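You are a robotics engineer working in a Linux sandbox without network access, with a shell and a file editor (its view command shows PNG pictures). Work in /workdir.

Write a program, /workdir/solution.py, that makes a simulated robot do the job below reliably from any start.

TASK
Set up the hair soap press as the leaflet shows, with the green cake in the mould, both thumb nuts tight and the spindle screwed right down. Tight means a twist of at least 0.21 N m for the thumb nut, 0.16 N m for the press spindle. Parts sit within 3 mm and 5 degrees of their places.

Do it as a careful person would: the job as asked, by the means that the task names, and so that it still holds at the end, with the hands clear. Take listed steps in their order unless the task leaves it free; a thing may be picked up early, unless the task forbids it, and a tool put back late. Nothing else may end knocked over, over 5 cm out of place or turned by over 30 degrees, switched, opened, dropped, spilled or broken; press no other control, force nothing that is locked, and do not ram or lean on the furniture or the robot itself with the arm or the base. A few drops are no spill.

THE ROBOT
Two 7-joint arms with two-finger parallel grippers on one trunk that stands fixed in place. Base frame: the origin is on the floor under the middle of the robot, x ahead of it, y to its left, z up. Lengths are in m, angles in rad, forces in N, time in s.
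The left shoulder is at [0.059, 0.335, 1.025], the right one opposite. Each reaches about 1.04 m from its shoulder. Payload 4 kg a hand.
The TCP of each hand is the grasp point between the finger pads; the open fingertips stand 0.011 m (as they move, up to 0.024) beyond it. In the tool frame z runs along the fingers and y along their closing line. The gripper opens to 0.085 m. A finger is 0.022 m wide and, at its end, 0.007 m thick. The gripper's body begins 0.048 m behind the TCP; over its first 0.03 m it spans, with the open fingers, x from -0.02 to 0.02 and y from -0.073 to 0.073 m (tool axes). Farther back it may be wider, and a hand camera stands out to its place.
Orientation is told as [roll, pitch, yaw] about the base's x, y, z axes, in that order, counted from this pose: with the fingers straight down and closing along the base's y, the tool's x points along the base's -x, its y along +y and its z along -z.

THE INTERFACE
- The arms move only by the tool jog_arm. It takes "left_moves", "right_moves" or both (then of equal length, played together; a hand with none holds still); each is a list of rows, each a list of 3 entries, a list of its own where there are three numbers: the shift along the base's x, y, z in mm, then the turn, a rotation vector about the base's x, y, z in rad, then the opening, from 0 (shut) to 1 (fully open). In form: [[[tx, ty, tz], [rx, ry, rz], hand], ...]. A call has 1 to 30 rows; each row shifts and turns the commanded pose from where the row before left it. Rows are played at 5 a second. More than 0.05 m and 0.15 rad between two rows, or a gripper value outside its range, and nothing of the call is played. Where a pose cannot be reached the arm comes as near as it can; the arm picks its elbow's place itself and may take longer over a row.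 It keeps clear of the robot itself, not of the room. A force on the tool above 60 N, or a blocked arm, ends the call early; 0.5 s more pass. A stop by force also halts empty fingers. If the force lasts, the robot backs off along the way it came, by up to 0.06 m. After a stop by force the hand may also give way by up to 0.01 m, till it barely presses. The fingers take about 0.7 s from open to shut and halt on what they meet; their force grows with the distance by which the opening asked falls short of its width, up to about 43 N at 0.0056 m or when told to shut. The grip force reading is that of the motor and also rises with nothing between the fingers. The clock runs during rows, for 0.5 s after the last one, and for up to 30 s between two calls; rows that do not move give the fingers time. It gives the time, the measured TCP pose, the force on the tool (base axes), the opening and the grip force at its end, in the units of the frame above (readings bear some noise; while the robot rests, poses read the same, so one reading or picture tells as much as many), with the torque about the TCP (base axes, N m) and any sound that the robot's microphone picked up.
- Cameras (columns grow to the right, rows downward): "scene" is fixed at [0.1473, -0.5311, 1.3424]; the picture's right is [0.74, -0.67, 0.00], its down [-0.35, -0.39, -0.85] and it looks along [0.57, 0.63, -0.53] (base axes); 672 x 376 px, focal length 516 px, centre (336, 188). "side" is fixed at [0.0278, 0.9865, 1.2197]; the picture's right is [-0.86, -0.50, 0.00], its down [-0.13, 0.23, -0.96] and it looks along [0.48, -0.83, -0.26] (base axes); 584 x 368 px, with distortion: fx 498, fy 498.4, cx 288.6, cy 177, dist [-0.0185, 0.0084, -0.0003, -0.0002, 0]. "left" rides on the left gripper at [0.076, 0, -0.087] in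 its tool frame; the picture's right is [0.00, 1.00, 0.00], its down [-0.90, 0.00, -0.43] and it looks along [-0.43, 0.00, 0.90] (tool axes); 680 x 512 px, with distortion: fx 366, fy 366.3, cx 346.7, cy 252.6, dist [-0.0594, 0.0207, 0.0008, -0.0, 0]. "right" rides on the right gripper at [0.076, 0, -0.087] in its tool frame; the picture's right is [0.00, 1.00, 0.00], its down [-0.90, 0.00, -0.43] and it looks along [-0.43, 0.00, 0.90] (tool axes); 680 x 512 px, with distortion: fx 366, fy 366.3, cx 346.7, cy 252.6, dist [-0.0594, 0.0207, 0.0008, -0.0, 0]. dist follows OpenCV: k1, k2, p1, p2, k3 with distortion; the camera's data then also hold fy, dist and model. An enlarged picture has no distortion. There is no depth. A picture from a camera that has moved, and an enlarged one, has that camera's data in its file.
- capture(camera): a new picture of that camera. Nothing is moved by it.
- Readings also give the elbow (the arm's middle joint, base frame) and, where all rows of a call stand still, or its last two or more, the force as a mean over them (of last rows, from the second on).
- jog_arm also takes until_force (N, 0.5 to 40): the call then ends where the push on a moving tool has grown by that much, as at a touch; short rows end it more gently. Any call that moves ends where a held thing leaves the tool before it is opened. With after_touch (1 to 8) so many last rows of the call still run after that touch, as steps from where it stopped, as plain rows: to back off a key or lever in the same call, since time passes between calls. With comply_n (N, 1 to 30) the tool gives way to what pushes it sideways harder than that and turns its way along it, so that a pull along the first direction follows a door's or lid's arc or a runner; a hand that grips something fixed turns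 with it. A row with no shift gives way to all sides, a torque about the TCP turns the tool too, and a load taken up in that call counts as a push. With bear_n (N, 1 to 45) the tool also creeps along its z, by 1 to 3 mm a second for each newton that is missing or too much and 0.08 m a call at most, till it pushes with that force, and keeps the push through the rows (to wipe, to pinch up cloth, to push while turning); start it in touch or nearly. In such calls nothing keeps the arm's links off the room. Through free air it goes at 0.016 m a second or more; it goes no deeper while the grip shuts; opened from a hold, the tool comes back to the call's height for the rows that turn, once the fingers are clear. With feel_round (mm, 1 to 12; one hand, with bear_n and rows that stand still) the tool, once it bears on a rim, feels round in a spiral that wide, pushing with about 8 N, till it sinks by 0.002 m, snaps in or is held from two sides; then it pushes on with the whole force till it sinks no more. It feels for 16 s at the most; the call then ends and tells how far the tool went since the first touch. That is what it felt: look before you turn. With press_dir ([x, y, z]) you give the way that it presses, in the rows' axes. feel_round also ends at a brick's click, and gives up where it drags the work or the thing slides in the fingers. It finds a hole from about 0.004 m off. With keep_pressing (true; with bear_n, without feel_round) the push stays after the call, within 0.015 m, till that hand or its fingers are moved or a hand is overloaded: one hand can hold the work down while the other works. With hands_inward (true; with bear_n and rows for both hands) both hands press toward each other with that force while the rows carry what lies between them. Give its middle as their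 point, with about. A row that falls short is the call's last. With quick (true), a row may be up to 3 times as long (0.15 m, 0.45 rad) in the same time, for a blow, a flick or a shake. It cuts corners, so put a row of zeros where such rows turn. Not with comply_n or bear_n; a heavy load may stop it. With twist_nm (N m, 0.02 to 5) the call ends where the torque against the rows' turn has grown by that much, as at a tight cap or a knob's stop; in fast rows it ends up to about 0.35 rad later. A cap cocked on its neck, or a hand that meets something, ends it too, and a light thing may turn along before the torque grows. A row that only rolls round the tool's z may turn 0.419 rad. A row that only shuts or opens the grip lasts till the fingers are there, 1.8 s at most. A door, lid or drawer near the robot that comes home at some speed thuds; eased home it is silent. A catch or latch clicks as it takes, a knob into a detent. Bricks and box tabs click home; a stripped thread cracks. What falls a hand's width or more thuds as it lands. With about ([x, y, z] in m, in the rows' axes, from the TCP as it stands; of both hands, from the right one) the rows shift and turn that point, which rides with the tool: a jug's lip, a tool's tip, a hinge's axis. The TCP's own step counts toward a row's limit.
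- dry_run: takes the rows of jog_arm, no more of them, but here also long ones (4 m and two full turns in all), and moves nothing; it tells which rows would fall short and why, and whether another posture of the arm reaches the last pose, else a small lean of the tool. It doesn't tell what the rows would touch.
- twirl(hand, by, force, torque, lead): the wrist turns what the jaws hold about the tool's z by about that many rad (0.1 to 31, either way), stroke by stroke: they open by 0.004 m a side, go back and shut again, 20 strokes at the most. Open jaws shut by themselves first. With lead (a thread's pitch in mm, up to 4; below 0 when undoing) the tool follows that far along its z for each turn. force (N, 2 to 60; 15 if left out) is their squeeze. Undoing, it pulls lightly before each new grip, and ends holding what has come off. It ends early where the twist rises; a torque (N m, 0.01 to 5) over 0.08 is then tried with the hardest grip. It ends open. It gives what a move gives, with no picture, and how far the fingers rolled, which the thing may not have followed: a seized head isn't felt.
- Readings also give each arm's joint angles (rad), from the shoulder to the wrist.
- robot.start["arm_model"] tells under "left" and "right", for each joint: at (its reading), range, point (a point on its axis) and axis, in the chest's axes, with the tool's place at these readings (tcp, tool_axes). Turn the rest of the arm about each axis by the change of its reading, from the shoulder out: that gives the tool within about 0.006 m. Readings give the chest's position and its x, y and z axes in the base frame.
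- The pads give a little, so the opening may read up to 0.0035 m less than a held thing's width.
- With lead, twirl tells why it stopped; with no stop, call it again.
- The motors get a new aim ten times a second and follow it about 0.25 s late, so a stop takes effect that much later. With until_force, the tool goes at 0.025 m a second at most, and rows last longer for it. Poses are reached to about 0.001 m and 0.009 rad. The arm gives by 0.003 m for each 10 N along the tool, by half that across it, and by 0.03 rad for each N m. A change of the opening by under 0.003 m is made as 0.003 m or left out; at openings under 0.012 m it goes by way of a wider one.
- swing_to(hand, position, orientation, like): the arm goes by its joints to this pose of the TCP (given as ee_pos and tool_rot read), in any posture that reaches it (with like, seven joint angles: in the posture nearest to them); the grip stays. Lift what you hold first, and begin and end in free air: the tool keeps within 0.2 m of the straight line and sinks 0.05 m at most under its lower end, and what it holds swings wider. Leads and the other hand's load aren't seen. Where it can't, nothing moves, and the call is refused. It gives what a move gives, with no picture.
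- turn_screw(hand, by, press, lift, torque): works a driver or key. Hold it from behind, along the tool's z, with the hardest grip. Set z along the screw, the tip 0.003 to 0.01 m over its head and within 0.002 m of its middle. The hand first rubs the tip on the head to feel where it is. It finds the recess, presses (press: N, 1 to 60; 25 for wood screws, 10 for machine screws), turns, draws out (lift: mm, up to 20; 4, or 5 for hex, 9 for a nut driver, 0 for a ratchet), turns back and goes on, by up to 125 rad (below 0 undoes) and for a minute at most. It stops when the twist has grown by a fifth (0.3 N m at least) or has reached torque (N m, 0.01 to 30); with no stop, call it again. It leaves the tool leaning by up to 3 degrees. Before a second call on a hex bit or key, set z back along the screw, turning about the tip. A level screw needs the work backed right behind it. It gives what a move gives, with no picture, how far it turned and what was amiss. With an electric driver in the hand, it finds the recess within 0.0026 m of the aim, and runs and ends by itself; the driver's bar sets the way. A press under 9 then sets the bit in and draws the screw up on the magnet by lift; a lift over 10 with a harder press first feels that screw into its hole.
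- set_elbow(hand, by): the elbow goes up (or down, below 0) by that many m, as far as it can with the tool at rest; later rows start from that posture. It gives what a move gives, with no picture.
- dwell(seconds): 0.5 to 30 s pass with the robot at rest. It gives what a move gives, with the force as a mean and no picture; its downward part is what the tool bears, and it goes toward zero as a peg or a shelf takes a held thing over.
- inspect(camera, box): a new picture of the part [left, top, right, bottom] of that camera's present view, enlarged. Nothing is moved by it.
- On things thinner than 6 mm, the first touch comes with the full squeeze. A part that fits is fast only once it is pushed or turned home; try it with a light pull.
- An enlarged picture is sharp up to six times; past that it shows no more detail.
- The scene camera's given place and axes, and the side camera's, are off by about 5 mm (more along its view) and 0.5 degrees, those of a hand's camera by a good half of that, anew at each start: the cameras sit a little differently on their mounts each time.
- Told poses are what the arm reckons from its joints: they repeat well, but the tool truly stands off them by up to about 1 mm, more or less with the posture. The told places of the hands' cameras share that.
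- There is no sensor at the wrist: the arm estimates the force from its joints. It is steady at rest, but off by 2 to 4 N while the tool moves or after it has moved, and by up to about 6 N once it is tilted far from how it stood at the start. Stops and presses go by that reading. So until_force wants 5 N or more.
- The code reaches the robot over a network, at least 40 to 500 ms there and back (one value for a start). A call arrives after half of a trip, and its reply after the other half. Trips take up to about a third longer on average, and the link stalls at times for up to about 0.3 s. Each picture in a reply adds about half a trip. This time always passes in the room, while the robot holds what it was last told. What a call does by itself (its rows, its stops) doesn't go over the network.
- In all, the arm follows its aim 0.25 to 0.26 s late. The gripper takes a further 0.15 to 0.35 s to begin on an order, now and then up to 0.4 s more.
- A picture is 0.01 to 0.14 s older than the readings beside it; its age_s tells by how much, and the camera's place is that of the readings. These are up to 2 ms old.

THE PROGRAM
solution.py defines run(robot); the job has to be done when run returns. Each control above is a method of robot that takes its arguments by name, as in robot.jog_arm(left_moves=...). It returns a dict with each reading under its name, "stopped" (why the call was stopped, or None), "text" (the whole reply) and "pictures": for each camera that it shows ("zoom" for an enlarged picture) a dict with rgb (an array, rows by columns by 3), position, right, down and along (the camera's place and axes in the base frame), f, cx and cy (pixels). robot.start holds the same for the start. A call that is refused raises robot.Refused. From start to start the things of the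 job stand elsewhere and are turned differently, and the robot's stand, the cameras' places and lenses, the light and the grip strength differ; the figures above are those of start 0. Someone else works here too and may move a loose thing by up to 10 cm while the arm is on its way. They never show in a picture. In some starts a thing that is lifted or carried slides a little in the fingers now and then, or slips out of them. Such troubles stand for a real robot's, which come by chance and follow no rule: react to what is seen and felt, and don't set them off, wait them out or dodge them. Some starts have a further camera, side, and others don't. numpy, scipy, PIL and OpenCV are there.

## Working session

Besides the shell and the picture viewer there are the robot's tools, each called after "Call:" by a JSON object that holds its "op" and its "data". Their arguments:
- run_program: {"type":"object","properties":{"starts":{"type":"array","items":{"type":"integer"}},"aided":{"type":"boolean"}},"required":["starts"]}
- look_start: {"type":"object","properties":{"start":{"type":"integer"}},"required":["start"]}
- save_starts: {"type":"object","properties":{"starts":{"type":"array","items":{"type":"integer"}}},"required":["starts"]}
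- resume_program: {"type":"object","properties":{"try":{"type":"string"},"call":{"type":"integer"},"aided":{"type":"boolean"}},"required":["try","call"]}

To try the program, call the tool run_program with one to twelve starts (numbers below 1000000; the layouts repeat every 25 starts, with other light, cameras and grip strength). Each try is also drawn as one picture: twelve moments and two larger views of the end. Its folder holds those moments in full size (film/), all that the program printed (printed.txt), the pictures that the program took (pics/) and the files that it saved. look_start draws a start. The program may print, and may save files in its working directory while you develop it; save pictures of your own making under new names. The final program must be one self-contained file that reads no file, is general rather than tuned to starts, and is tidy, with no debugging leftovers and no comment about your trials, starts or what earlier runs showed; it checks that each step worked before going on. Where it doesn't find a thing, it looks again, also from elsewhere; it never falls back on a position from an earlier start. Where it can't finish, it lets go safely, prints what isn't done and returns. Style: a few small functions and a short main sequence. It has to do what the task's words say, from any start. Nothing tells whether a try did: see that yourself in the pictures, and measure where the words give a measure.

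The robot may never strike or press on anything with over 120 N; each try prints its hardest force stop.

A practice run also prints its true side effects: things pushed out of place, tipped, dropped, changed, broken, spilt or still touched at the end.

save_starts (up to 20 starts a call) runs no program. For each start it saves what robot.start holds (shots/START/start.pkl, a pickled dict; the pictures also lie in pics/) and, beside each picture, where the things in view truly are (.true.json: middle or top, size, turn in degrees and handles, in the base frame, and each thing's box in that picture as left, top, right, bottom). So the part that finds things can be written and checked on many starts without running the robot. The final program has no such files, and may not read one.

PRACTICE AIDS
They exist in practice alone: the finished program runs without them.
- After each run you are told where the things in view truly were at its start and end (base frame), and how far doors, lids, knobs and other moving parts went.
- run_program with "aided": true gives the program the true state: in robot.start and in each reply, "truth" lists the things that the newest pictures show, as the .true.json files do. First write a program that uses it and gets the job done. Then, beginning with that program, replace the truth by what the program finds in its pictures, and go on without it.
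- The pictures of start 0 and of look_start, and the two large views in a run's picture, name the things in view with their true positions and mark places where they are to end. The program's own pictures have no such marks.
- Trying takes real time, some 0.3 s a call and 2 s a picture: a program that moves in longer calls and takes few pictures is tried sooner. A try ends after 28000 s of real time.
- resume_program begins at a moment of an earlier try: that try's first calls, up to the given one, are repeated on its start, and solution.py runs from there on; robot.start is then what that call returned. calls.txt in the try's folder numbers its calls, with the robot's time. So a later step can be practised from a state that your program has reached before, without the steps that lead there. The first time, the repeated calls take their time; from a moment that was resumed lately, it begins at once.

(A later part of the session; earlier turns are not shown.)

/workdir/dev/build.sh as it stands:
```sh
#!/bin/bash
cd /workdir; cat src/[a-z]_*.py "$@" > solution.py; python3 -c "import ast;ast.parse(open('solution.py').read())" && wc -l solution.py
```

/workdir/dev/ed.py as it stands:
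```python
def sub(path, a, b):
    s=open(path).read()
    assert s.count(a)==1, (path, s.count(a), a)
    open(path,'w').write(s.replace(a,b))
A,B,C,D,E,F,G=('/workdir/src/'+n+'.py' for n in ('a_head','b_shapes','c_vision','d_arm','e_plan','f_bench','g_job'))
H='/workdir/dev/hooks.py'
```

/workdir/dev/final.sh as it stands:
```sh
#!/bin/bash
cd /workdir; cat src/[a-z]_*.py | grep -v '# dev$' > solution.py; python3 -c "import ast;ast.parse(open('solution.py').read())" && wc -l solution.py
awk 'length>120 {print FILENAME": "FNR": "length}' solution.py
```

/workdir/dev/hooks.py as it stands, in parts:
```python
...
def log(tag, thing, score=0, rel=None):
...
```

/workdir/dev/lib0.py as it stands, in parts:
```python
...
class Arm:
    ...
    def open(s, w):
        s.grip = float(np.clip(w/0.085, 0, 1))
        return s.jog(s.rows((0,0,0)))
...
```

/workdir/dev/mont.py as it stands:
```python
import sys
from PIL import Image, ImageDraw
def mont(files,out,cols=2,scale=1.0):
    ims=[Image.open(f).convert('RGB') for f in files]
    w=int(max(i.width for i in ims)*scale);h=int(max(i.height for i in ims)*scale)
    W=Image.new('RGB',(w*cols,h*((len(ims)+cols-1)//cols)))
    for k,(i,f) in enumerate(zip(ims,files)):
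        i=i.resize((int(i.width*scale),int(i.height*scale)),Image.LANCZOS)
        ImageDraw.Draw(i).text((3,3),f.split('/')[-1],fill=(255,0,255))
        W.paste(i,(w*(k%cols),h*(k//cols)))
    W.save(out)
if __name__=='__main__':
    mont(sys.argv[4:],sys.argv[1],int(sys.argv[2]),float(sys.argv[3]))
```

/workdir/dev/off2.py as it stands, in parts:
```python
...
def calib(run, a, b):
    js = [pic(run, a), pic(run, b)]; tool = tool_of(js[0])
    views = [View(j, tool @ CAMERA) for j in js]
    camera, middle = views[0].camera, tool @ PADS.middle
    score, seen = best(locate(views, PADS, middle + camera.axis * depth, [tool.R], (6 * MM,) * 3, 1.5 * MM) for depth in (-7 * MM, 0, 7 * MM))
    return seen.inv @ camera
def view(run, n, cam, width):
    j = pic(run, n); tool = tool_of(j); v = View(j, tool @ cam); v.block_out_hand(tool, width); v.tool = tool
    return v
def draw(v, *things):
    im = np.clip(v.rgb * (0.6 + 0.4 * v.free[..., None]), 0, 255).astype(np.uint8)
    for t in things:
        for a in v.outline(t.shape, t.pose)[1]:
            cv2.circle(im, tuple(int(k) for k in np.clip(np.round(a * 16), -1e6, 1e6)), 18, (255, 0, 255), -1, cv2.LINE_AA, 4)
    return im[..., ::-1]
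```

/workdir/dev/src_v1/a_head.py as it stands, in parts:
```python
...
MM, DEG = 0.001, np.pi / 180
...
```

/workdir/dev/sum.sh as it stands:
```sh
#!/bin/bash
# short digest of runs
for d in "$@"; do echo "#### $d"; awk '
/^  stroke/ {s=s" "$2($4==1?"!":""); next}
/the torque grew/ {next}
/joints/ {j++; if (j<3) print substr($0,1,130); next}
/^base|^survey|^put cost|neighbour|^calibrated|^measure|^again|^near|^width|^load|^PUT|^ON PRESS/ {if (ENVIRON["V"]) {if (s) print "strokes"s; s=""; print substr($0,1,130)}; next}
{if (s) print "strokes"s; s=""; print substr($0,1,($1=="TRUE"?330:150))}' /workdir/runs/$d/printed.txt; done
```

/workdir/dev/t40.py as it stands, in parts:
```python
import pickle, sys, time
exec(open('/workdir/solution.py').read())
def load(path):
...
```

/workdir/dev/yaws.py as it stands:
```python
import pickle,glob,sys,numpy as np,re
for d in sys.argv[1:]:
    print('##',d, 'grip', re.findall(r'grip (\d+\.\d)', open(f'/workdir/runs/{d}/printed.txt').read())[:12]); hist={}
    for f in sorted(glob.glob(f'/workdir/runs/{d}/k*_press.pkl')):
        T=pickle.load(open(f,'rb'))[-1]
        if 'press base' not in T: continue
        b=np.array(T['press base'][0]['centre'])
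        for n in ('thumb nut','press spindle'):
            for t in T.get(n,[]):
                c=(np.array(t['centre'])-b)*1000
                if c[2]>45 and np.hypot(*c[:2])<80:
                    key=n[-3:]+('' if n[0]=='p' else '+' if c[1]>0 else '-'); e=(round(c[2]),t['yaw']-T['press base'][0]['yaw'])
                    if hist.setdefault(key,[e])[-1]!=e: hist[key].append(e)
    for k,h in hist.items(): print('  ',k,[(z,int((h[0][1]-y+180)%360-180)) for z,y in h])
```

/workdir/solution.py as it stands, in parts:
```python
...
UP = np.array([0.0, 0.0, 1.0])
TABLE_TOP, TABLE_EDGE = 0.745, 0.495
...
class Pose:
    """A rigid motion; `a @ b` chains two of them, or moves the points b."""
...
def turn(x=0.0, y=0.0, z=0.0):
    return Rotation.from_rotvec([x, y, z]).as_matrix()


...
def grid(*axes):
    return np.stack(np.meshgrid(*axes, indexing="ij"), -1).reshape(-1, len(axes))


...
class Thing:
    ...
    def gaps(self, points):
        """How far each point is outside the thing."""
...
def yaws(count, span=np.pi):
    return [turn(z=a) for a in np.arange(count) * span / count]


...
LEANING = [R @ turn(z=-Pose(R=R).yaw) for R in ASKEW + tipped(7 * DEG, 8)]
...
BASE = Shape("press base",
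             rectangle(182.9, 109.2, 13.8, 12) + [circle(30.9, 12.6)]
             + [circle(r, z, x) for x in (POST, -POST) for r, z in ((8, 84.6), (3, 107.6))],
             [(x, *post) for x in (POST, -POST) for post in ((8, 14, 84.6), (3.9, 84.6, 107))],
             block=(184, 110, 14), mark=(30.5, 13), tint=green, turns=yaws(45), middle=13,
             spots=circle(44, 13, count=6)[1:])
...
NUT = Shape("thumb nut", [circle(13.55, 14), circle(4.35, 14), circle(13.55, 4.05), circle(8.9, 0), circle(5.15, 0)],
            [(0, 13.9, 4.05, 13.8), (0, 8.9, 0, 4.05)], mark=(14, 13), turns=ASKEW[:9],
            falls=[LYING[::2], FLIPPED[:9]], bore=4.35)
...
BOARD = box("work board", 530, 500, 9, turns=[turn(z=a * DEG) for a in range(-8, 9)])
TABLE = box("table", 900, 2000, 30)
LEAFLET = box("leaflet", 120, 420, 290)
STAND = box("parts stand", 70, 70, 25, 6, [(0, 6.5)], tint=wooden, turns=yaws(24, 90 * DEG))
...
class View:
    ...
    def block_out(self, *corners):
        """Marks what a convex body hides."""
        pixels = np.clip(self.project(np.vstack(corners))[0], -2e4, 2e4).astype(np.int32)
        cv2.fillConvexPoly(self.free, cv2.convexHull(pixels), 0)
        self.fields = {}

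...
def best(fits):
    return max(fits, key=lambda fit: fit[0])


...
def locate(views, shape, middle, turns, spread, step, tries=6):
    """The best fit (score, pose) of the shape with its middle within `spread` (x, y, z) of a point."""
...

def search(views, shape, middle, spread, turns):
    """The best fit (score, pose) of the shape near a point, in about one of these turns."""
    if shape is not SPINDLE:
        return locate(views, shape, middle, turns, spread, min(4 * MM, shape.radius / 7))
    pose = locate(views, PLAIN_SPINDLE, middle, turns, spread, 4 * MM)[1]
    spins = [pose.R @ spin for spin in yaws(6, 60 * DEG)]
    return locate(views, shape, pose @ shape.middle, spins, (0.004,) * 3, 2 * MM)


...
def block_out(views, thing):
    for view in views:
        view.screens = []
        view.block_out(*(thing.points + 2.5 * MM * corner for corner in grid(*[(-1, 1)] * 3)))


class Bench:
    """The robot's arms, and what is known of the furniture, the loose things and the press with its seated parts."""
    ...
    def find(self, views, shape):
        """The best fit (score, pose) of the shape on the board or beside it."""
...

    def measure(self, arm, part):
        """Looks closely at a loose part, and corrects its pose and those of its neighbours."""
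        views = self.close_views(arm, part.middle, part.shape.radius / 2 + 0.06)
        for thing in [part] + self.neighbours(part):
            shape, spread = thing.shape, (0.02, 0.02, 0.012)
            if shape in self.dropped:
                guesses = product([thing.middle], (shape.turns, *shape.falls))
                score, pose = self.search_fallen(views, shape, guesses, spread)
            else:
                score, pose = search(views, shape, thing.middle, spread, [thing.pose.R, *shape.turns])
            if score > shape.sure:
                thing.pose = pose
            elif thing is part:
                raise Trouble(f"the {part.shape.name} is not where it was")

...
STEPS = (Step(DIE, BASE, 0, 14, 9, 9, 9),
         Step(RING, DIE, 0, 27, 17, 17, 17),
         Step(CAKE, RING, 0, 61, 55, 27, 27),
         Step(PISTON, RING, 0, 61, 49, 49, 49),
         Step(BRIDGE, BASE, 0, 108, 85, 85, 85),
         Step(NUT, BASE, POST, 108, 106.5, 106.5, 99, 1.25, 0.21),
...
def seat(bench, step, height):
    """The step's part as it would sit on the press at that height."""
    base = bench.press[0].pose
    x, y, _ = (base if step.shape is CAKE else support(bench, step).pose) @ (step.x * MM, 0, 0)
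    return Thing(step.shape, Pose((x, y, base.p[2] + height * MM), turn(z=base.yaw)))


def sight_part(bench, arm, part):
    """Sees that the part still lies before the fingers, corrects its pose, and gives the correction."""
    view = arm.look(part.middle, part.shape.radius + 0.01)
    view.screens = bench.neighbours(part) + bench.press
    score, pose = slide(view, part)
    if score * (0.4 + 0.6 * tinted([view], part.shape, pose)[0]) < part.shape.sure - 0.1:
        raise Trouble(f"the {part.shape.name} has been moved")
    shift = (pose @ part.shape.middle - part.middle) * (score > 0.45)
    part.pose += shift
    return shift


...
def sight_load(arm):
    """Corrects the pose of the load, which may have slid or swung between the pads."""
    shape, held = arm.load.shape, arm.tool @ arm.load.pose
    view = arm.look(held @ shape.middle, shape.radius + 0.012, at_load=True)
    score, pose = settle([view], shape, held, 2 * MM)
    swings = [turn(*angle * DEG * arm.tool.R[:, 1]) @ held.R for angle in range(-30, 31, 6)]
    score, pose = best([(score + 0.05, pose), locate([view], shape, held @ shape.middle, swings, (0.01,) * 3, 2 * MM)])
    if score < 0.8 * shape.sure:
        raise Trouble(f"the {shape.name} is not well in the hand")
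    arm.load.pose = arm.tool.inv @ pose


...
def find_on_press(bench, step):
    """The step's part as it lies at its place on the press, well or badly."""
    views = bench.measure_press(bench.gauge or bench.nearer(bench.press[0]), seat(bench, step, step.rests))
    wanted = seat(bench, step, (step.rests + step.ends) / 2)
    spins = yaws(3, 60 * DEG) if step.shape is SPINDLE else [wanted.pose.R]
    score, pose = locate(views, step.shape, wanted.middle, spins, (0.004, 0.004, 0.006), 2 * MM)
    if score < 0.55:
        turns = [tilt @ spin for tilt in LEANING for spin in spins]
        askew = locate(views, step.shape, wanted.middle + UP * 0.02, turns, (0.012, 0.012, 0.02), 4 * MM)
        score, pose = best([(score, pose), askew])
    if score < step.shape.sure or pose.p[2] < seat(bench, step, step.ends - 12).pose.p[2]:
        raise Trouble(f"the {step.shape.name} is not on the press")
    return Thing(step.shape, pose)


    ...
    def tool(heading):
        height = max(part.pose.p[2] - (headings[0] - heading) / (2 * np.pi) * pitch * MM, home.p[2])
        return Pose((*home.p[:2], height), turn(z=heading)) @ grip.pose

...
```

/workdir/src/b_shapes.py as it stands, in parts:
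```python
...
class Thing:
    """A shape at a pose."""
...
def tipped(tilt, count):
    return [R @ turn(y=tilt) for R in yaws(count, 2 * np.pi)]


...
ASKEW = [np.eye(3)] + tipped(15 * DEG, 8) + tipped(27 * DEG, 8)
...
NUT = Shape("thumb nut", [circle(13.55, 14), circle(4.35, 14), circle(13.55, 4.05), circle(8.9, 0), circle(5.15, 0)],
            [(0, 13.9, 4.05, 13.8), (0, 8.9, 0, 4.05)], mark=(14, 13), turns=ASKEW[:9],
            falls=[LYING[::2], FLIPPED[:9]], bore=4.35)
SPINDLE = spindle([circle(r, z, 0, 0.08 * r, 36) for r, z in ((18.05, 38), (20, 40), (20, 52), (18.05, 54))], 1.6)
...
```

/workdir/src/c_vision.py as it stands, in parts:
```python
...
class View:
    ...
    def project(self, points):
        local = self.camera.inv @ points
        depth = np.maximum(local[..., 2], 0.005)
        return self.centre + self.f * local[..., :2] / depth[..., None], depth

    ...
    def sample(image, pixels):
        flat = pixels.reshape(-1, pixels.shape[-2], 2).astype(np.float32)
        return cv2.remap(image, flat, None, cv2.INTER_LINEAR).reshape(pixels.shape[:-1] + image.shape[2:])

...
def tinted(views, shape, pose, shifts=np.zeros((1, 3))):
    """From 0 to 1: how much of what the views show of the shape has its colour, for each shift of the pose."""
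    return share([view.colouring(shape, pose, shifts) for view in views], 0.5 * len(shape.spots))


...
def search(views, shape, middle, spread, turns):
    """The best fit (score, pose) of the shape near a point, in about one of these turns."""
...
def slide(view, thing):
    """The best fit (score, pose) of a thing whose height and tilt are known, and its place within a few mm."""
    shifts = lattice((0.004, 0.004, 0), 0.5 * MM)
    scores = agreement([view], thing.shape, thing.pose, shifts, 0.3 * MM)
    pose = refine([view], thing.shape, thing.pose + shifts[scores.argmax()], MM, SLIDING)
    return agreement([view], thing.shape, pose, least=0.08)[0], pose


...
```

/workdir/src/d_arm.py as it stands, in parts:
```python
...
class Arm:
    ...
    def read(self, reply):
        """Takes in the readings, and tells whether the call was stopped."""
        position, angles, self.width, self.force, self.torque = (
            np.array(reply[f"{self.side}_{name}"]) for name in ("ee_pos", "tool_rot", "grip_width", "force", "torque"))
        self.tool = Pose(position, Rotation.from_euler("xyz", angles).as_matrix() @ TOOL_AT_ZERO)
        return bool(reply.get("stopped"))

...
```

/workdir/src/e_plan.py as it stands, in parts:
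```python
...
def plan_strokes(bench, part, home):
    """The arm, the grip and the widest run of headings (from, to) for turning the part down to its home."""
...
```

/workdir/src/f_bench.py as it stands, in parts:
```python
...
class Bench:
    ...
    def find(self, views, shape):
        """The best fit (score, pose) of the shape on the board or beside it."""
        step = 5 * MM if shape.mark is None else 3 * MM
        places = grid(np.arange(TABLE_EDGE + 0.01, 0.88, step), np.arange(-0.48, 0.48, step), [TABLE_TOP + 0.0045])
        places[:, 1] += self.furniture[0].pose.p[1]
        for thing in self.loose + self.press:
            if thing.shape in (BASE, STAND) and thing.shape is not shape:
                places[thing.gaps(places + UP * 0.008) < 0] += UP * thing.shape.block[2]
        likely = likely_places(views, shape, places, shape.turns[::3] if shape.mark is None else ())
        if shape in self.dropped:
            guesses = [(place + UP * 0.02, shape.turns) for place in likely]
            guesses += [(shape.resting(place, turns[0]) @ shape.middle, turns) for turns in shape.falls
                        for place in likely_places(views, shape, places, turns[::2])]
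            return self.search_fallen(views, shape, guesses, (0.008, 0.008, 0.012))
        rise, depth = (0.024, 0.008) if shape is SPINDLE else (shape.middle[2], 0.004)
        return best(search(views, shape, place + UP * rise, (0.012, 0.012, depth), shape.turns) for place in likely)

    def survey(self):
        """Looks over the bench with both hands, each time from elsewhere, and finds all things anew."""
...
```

View /tmp/m.png

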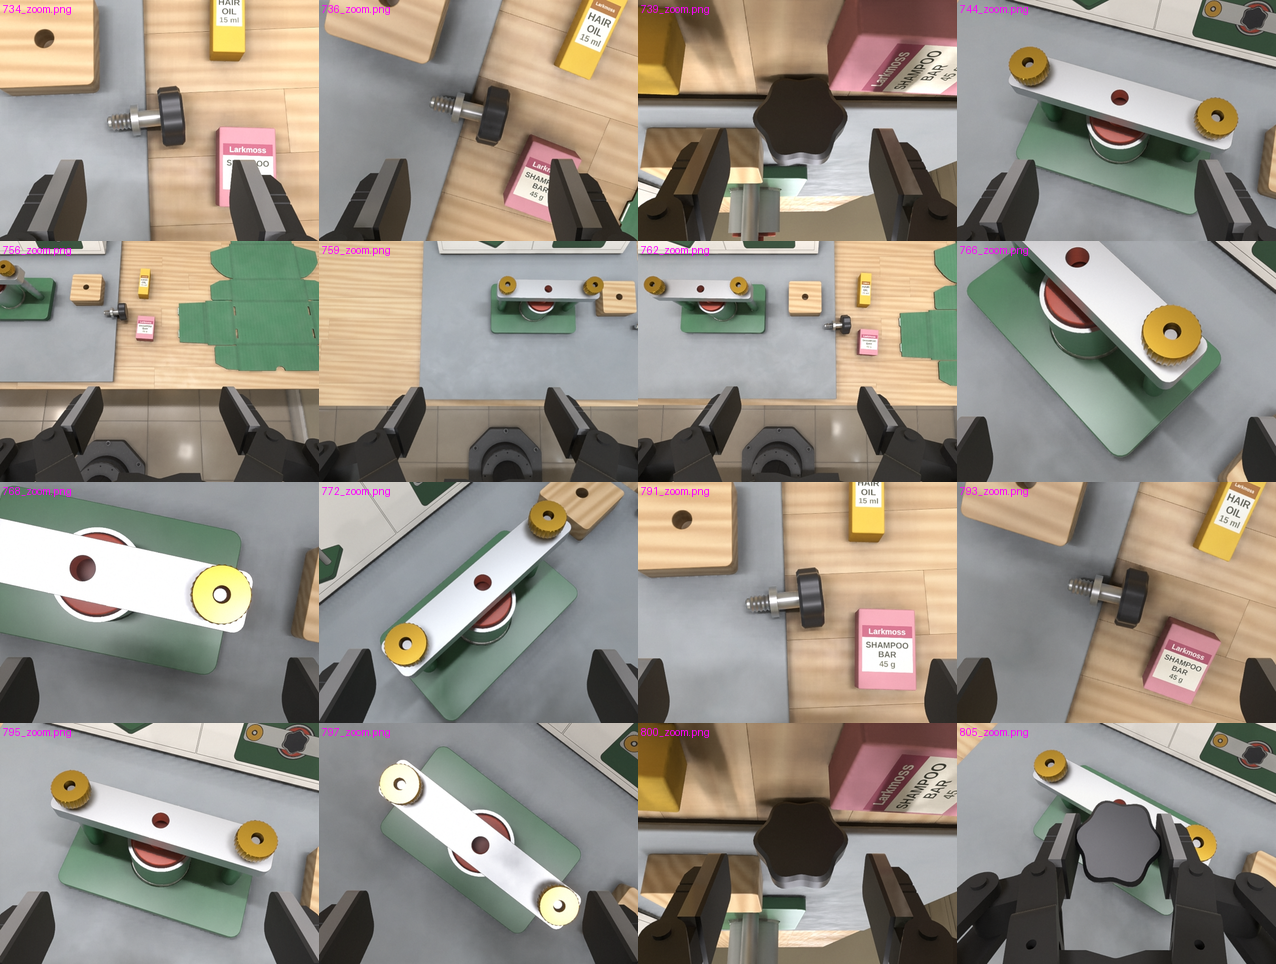

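```bash
cd /workdir/runs/053_start23/pics; python3 ../../../dev/mont.py /tmp/m.png 4 0.47 218_zoom.png 221_zoom.png 234_zoom.png 237_zoom.png 242_zoom.png 244_zoom.png 248_zoom.png 251_zoom.png 445_zoom.png 447_zoom.png 457_zoom.png 460_zoom.png 463_zoom.png 466_zoom.png 471_zoom.png 473_zoom.png
```

```text
(no output)
```

View /tmp/m.png

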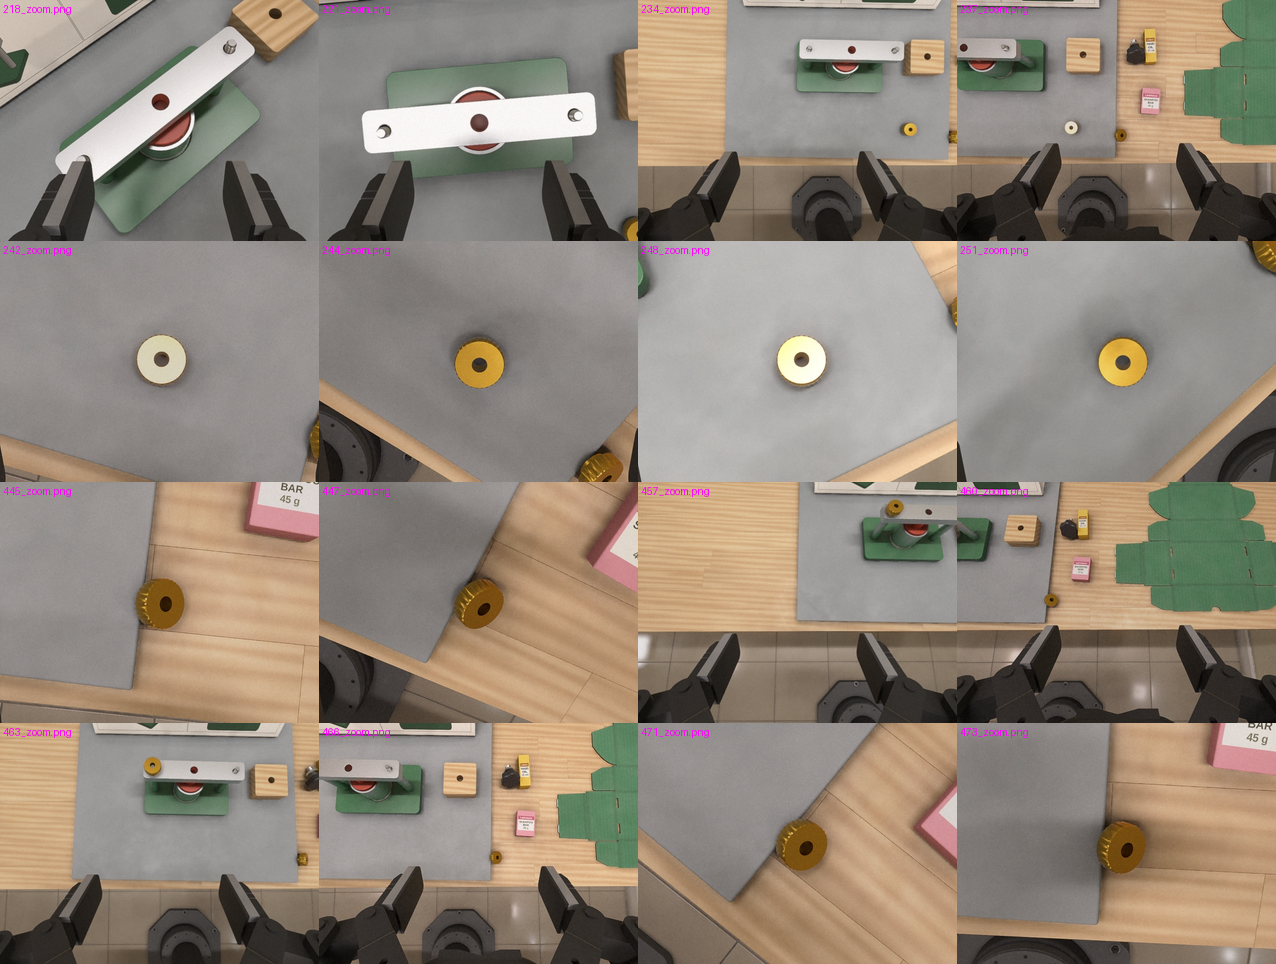

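```bash
cd /workdir; cat > /tmp/a.py <<'EOF'
exec(open('/workdir/dev/off2.py').read())
run='053_start23'
cam=calib(run,9,10)
for a,b in ((445,447),(471,473)):
    vs=[view(run,n,cam,.085) for n in (a,b)]
    for turns in (ASKEW[:9],ASKEW,ASKEW+tipped(38*DEG,8)):
      for d in (0,1.3,2.1):
        s,p=search(vs,NUT,np.array([.564,-.173,.756])+d*MM,(.02,.02,.012),turns); print(a,len(turns),'%.2f'%s,p@NUT.middle/MM,'%.1f'%(p.tilt/DEG))
run='053_start24'
cam=calib(run,9,10)
ims=[]
for a,b,c in ((734,736,739),(791,793,800)):
    vs=[view(run,n,cam,.04 if a==734 else .085) for n in (a,b)]
    s,p=search(vs,SPINDLE,np.array([.675,-.238,.766]),(.02,.02,.012),SPINDLE.turns); print(a,'%.2f'%s,p@SPINDLE.middle/MM,'%.1f'%(p.tilt/DEG),tinted(vs,SPINDLE,p))
    v=view(run,c,cam,.054); s,q=slide(v,Thing(SPINDLE,p)); print('  again',s,tinted([v],SPINDLE,q),(q.p-p.p)/MM, v.usual, v.sample(v.rgb,v.project(q@SPINDLE.spots)[0][None])[0][::3].round())
    ims+=[draw(vs[0],Thing(SPINDLE,p)),draw(v,Thing(SPINDLE,q))]
cv2.imwrite('/tmp/m.png',np.vstack([np.hstack(ims[:2]),np.hstack(ims[2:])]))
EOF
python3 /tmp/a.py
```

```text
445 9 0.38 [ 564.7  -172.39  756.06] 24.3
445 9 0.35 [ 564.18 -173.13  754.41] 14.0
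445 9 0.38 [ 564.67 -172.41  756.  ] 24.5
445 17 0.55 [ 564.55 -171.43  755.96] 37.7
445 17 0.55 [ 564.57 -171.42  756.04] 37.6
445 17 0.55 [ 564.55 -171.43  755.97] 37.7
445 25 0.56 [ 564.52 -171.32  756.1 ] 38.7
445 25 0.56 [ 564.52 -171.33  756.04] 38.7
445 25 0.56 [ 564.51 -171.33  756.07] 38.7
471 9 0.36 [ 564.96 -172.65  756.43] 0.0
471 9 0.36 [ 564.89 -172.56  756.13] 0.0
471 9 0.36 [ 564.97 -172.64  756.46] 0.0
471 17 0.49 [ 564.68 -171.66  756.27] 34.8
471 17 0.49 [ 564.69 -171.64  756.38] 34.6
471 17 0.49 [ 564.8  -171.77  756.39] 35.1
471 25 0.51 [ 564.66 -171.34  757.01] 38.9
471 25 0.51 [ 564.67 -171.35  757.2 ] 38.9
471 25 0.51 [ 564.65 -171.34  757.  ] 38.9
734 0.38 [ 677.46 -238.78  765.77] 89.5 [0.94]
  again 0.11088315236199763 [0.31] [ 2.49 -4.08 -0.  ] 107.524704 [[ 46.  38.  30.]
 [166. 164. 170.]
 [ 43.  35.  27.]
 [ 47.  40.  33.]
 [ 46.  39.  33.]
 [ 44.  36.  28.]]
791 0.38 [ 677.11 -238.76  765.22] 89.5 [0.94]
  again 0.15692763425865952 [0.69] [ 2.25 -2.76 -0.  ] 101.48774 [[47. 45. 43.]
 [41. 34. 29.]
 [36. 29. 22.]
 [42. 40. 36.]
 [38. 30. 25.]
 [67. 54. 41.]]
```

View /tmp/m.png

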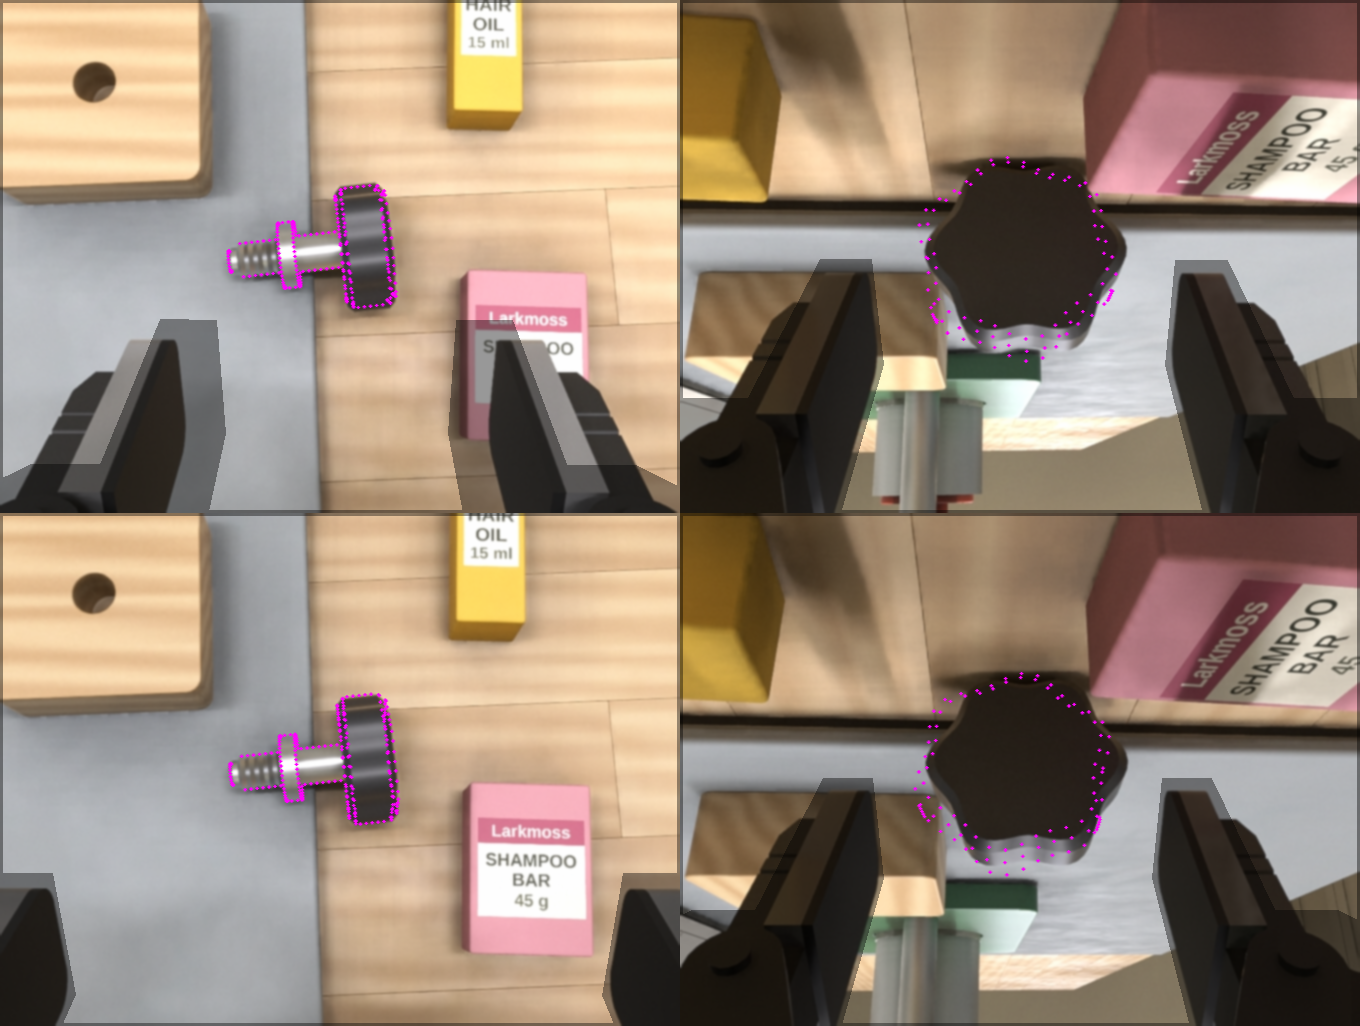

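```bash
cd /workdir; for f in runs/0[3-5]*/printed.txt; do awk -v f=${f:5:11} '/^measure press spindle/{m=$0; sub(/measure press spindle/,"",m); sub(/\[[^]]*\]/,"",m)} /^plan press spindle/{p="g"$8" l"$10} /^again .* press spindle/{a=$0; sub(/again/,"",a); sub(/press spindle/,"",a); sub(/\[[^]]*\]/,"",a); sub(/tilt [0-9.]+ err/,"",a); print f, p, "|", m, "|", a}' $f; done | tr -s ' ' | cut -c1-170
```

```text
031_start0/ g11 l60 | 0.33 tilt 89.7 err [-0.1 0.2 0.7] tilt 90 | 0.00 0.16 [-1.6 2.1 0.7] tilt 90 rel [-1. -1.1 -2.2] yaw -0.00
031_start0/ g13 l70 | 0.34 tilt 90.9 err [-0.1 0.1 0.5] tilt 90 | 0.00 0.26 [-0.7 -1.8 0.5] tilt 90 rel [0.5 0.2 1.7] yaw 0.02
031_start0/ g15 l80 | 0.34 tilt 91.2 err [ 0.2 0.6 -2.1] tilt 90 | 0.17 0.33 [-0.6 2.6 -2.1] tilt 90 rel [ 0.2 0.2 -2.1] yaw 0.02
032_start3/ g12 l60 | 0.49 tilt 66.0 err [ 1.2 -0.4 -0.5] tilt 66 | 1.00 0.43 [ 0.6 -0.6 -0.5] tilt 66 rel [0.3 0. 0.6] yaw 0.07
032_start4/ g17 l90 | 0.30 tilt 89.6 err [ 0.7 0.2 -1.7] tilt 90 | 1.00 0.46 [ 1.2 0.6 -1.7] tilt 90 rel [-0.2 -0.2 -0.2] yaw -0.01
032_start4/ g13 l70 | 0.42 tilt 65.0 err [-0.1 0.2 -0.9] tilt 65 | 0.88 0.50 [-0.6 0.3 -0.9] tilt 65 rel [0.3 0.1 0.4] yaw -0.19
032_start5/ g19 l75 | 0.34 tilt 90.7 err [ 0.9 -0.3 0.3] tilt 90 | 1.00 0.44 [-1.2 0.4 0.3] tilt 90 rel [0.5 0.8 1.9] yaw -0.00
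034_start3/ g12 l60 | 0.48 tilt 66.1 err [ 1. -0.2 -0. ] tilt 66 | 1.00 0.39 [ 0.9 -0.3 -0. ] tilt 66 rel [0.1 0.1 0.1] yaw 0.01
035_start4/ g5 l90 | 0.30 tilt 89.5 err [ 0.8 0.3 -1.2] tilt 90 | 0.88 0.33 [ 0.1 0.1 -1.2] tilt 90 rel [0.2 0.3 0.5] yaw 0.00
035_start4/ g4 l48 | 0.42 tilt 62.2 err [ 0.9 0.2 -0.1] tilt 62 | 0.94 0.59 [-0.5 -0.4 -0.1] tilt 62 rel [2.2 1.5 1. ] yaw -1.77
036_start5/ g5 l90 | 0.29 tilt 91.4 err [ 0.7 -0. 0.6] tilt 90 | 1.00 0.26 [0.5 0.3 0.6] tilt 90 rel [0.1 0.1 0.4] yaw 0.01
037_start2/ g35 l90 | 0.36 tilt 90.0 err [-0.1 -0.1 -0.8] tilt 90 | 0.94 0.56 [-0.2 0.3 -0.8] tilt 90 rel [ 0.5 0. -0.1] yaw -0.00
037_start7/ g17 l90 | 0.34 tilt 88.1 err [-0.4 -0.1 1.9] tilt 90 | 1.00 0.30 [-1.6 -1.8 1.9] tilt 90 rel [ 0. -1.7 1.9] yaw 0.04
037_start9/ g33 l75 | 0.39 tilt 90.2 err [0.7 0.2 0.6] tilt 90 | 1.00 0.56 [-0.8 -1.1 0.6] tilt 90 rel [-0.1 -0.1 1.9] yaw 0.00
038_start6/ g2 l24 | 0.51 tilt 65.0 err [0.3 0.2 0.3] tilt 65 | 1.00 0.53 [-1.6 -0.1 0.3] tilt 65 rel [ 0.8 -0.1 1.8] yaw 0.06
039_start10 g1 l12 | 0.64 tilt 0.0 err [ 0.2 -0.2 0.1] tilt 0 | 0.75 0.72 [ 0.4 -0.3 0.1] tilt 0 rel [ 0.1 -0.3 -0. ] yaw -0.04
039_start11 g12 l60 | 0.46 tilt 65.9 err [ 0.8 -1.1 -0.4] tilt 66 | 1.00 0.36 [ 0.8 -0.9 -0.4] tilt 66 rel [-0.1 -0.2 -0. ] yaw 0.06
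039_start12 g1 l12 | 0.66 tilt 0.0 err [-0.1 1.2 0. ] tilt 0 | 0.75 0.73 [0.2 0.8 0. ] tilt 0 rel [-0.2 -0.4 -0. ] yaw -0.14
039_start2/ g17 l90 | 0.34 tilt 89.9 err [-0.1 0.1 -0.1] tilt 90 | 1.00 0.54 [ 0.2 -0.2 -0.1] tilt 90 rel [-0.1 -0.3 0.3] yaw -0.00
040_start29 g20 l30 | 0.41 tilt 89.7 err [0.7 0.3 1.2] tilt 90 | 1.00 0.50 [-1.2 0.3 1.2] tilt 90 rel [0.3 0.5 1.8] yaw 0.00
040_start31 g2 l24 | 0.49 tilt 64.2 err [0.9 0.1 0.9] tilt 65 | 1.00 0.50 [-3.4 -0.1 0.9] tilt 65 rel [ 1.8 -0.6 3.8] yaw 0.16
040_start6/ g2 l24 | 0.54 tilt 65.1 err [0.7 0.2 0.2] tilt 65 | 1.00 0.55 [-1.7 -0.2 0.2] tilt 65 rel [ 1. -0.1 2.1] yaw 0.08
044_start28 g40 l60 | 0.44 tilt 66.1 err [ 1.1 -0. -0.4] tilt 66 | 1.00 0.42 [ 0.8 0. -0.4] tilt 66 rel [ 0.1 -0.1 0.3] yaw 0.04
044_start4/ g31 l90 | 0.31 tilt 89.9 err [ 0.1 -0.7 0.1] tilt 90 | 1.00 0.51 [-1.3 -0.6 0.1] tilt 90 rel [0.2 0.3 1.3] yaw 0.00
044_start54 g29 l80 | 0.35 tilt 90.0 err [ 0.7 0.4 -0.6] tilt 90 | 0.94 0.53 [ 1.2 0.5 -0.6] tilt 90 rel [-0. -0.1 -0.3] yaw -0.00
044_start56 g2 l24 | 0.52 tilt 65.0 err [ 1.4 -0.5 -2.9] tilt 65 | 1.00 0.41 [ 5.1 0.1 -2.9] tilt 65 rel [-1.6 0.3 -3.4] yaw -0.41
049_start35 g1 l12 | 0.61 tilt 0.0 err [ 0.6 1. -0.1] tilt 0 | 0.69 0.73 [ 0.7 0.7 -0.1] tilt 0 rel [-0.2 -0.2 -0. ] yaw -0.06
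049_start4/ g47 l75 | 0.27 tilt 89.5 err [ 0.6 0.1 -2.1] tilt 90 | 1.00 0.45 [ 1.7 -0.2 -2.1] tilt 90 rel [ 0.1 0.1 -1.2] yaw -0.01
049_start5/ g31 l90 | 0.35 tilt 89.4 err [0.5 0.1 2.3] tilt 90 | 1.00 0.44 [-2.4 1.1 2.3] tilt 90 rel [1.5 0.3 2.7] yaw -0.00
049_start56 g2 l24 | 0.49 tilt 65.0 err [-0.1 0.3 4. ] tilt 65 | 0.88 0.22 [-4.6 -1.2 4. ] tilt 65 rel [ 2.8 -1.2 4.1] yaw -1.09
```

```bash
cd /workdir/dev; cat > /tmp/e.py <<'EOF'
from ed import *
sub(B, "mark=(14, 13), turns=ASKEW[:9],", "mark=(14, 13), turns=ASKEW,")
sub(F, """            if score > shape.sure:
                thing.pose = pose
""", """            if score > shape.sure:
                thing.pose = self.grounded(shape, pose)
""")
sub(F, """    def measure(self, arm, part):""", """    def grounded(self, shape, pose):
        \"\"\"The pose raised by as much as the shape seems sunk into the board or the table.\"\"\"
        points = np.vstack([pose @ shape.points, pose.p])
        return pose + UP * max(0.0, *(-top.gaps(points).min() for top in self.furniture[:2]))

    def measure(self, arm, part):""")
sub(C, """def search(views, shape, middle, spread, turns):""", """def spins(shape, R):
    \"\"\"The turn R, and those about the shape's own axis that look different.\"\"\"
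    return [R @ spin for spin in yaws(6 if shape is SPINDLE else 1, 60 * DEG)]


def search(views, shape, middle, spread, turns):""")
sub(C, """    spins = [pose.R @ spin for spin in yaws(6, 60 * DEG)]
    return locate(views, shape, pose @ shape.middle, spins, (0.004,) * 3, 2 * MM)""", """    return locate(views, shape, pose @ shape.middle, spins(shape, pose.R), (0.004,) * 3, 2 * MM)""")
sub(G, """    score, pose = slide(view, part)
    log("again""", """    score, pose = best(slide(view, Thing(part.shape, Pose(part.pose.p, R))) for R in spins(part.shape, part.pose.R))
    log("again""")
sub(G, "part.middle) * (score > 0.45)", "part.middle) * (score > 0.45 and part.shape is not SPINDLE)")
sub(G, """    swings = [turn(*angle * DEG * arm.tool.R[:, 1]) @ held.R for angle in range(-30, 31, 6)]
""", """    swings = [turn(*angle * DEG * arm.tool.R[:, 1]) @ R for angle in range(-30, 31, 6) for R in spins(shape, held.R)]
""")
sub(G, """    spins = yaws(3, 60 * DEG) if step.shape is SPINDLE else [wanted.pose.R]
    score, pose = locate(views, step.shape, wanted.middle, spins, (0.004, 0.004, 0.006), 2 * MM)
    if score < 0.55:
        turns = [tilt @ spin for tilt in LEANING for spin in spins]
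""", """    upright = spins(step.shape, wanted.pose.R)[::2]
    score, pose = locate(views, step.shape, wanted.middle, upright, (0.004, 0.004, 0.006), 2 * MM)
    if score < 0.55:
        turns = [tilt @ R for tilt in LEANING for R in upright]
""")
EOF
PYTHONPATH=. python3 /tmp/e.py; cd ..; dev/final.sh; cat > /tmp/a.py <<'EOF'
import sys; sys.argv=['','/workdir/solution.py']
exec(open('/workdir/dev/off2.py').read())
run='053_start24'
cam=calib(run,9,10); caml=calib(run,4,5)
for a,b,c in ((734,736,739),(791,793,800)):
    vs=[view(run,n,cam,.04 if a==734 else .085) for n in (a,b)]
    s,p=search(vs,SPINDLE,np.array([.675,-.238,.766]),(.02,.02,.012),SPINDLE.turns)
    v=view(run,c,cam,.054); s,q=best(slide(v,Thing(SPINDLE,Pose(p.p,R))) for R in spins(SPINDLE,p.R)); print('  again',s,tinted([v],SPINDLE,q),(q@SPINDLE.middle-p@SPINDLE.middle)/MM)
b=Bench.__new__(Bench); board=Pose((.778,.03,.745))
b.furniture = [Thing(BOARD, board), Thing(TABLE, Pose((0.94, 0, TABLE_TOP - TABLE.height))), Thing(LEAFLET, board @ Pose((0.065, 0, 0), turn(y=15 * DEG)) @ Pose((0.06, 0, 0)))]
b.press=[Thing(BASE,Pose((.713,.031,.754),turn(z=-90*DEG)))]; b.loose=[]; b.dropped=set()
for st in STEPS[:7]: b.press.append(seat(b,st,st.rests))
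vs=[view(run,n,c,.085) for n,c in zip((752,756,759,762),(caml,cam,caml,cam))]
for v in vs:
    v.block_out(grid((0.3, TABLE_EDGE + 0.005), (-0.8, 0.8), [TABLE_TOP])); v.block_out(b.furniture[2].pose @ grid([-0.06], (-0.22, 0.22), (-0.02, 0.29)))
for t in b.press[1:]: block_out(vs,t)
s,p=b.find(vs,STAND); b.loose.append(Thing(STAND,p)); print(s,p.p)
s,p=b.find(vs,SPINDLE); print(s,p@SPINDLE.middle/MM,p.tilt/DEG)
s,q=search(vs,SPINDLE,np.array([.677,-.238,.766]),(.012,.012,.008),SPINDLE.turns); print('true',s,q@SPINDLE.middle/MM,q.tilt/DEG,tinted(vs,SPINDLE,q))
ims=[draw(v,Thing(SPINDLE,p),Thing(SPINDLE,q)) for v in vs]
cv2.imwrite('/tmp/m.png',np.vstack([np.hstack(ims[:2]),np.hstack(ims[2:])]))
EOF
python3 /tmp/a.py
```

```text
1209 solution.py
  again 0.40276657104492186 [0.31] [-1.17 -5.1  -0.  ]
  again 0.5018790054321289 [0.62] [ 0.27 -4.54 -0.  ]
0.8141050691957827 [ 0.74 -0.15  0.75]
0.2221157059529973 [711.76 -16.03 780.65] 70.21442007950183
true 0.17488800689152312 [ 675.22 -233.26  761.56] 62.0968470348554 [0.53]
```

View /tmp/m.png

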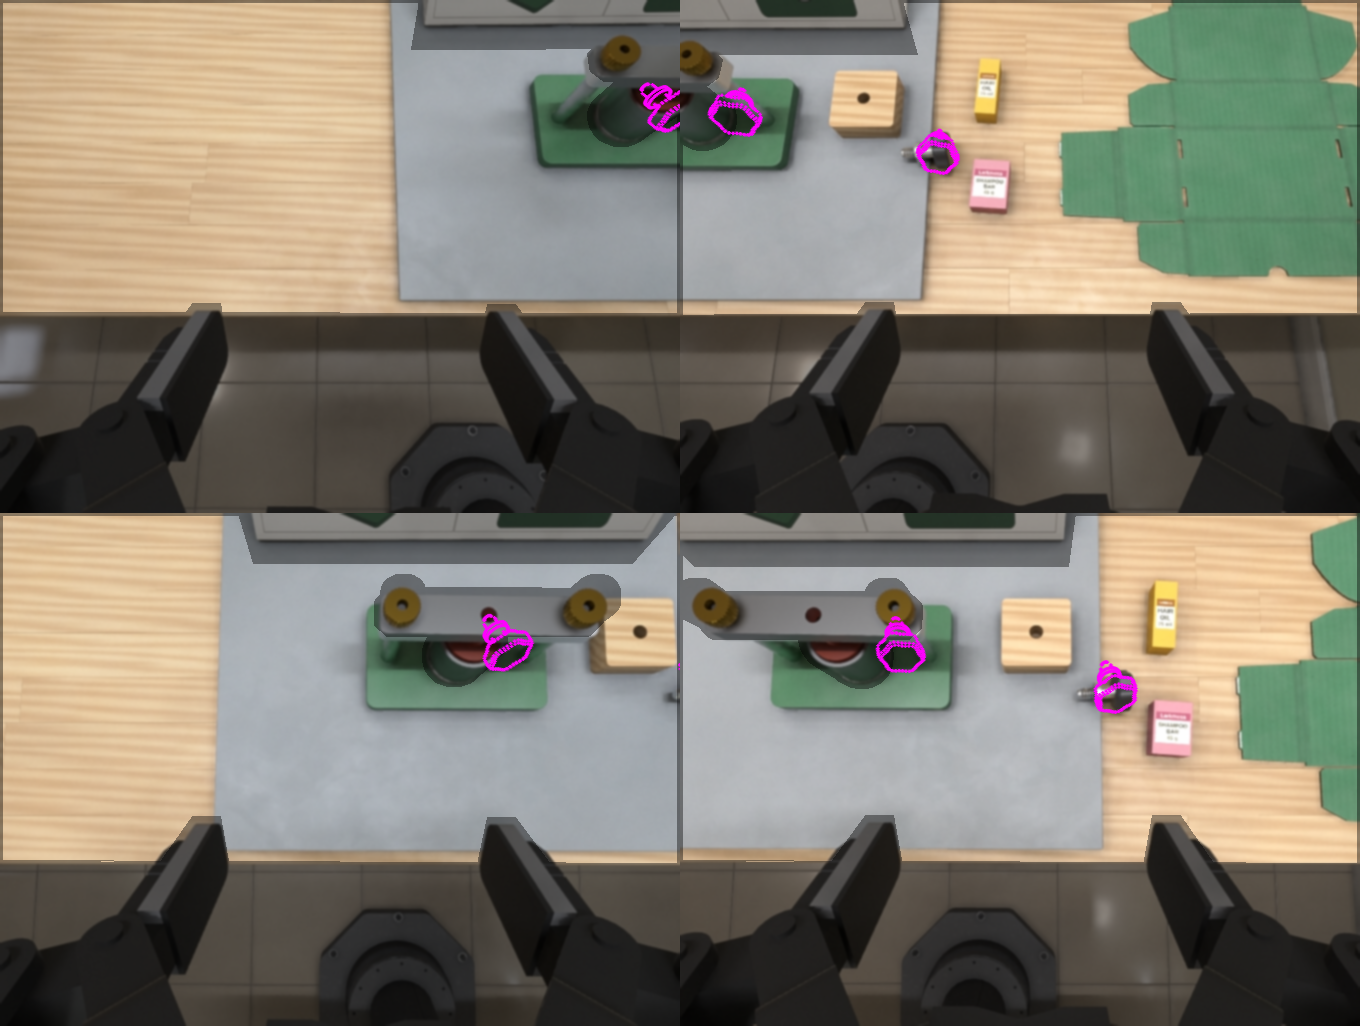

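```bash
cd /workdir/dev; cat > /tmp/e.py <<'EOF'
from ed import *
sub(F, """        places[:, 1] += self.furniture[0].pose.p[1]
""", """        places[:, 1] += self.furniture[0].pose.p[1]
        if shape is not BASE and shape not in self.dropped:
            places = places[self.press[0].gaps(places + UP * 0.008) > 0]
""")
EOF
PYTHONPATH=. python3 /tmp/e.py; cd ..; cat > dev/quiet.py <<'EOF'


import builtins
_log = open("log.txt", "w", buffering=1)
def print(*a):
    builtins.print(*a, file=_log)
    if str(a[0]).startswith("Stopped"): builtins.print(*a)
EOF
cat > dev/x14.py <<'EOF'


def tighten(bench, step):
    part = bench.press[-1]
    try: plan_strokes(bench, part, seat(bench, step, step.ends).pose)
    except Trouble as t: print("Trouble:", t)
    if len(bench.press) == 8:
        print("EXTRA"); bench.survey(); bench.survey()
EOF
sed -i 's#/workdir/runs/$d/printed.txt; done#$(ls /workdir/runs/$d/log.txt /workdir/runs/$d/printed.txt 2>/dev/null | head -1); done#' dev/sum.sh
sed -i "s#open(f'/workdir/runs/{d}/printed.txt')#open((glob.glob(f'/workdir/runs/{d}/log.txt')+[f'/workdir/runs/{d}/printed.txt'])[0])#" dev/yaws.py
dev/build.sh dev/hooks.py dev/quiet.py dev/x14.py
```

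```text
1359 solution.py
```

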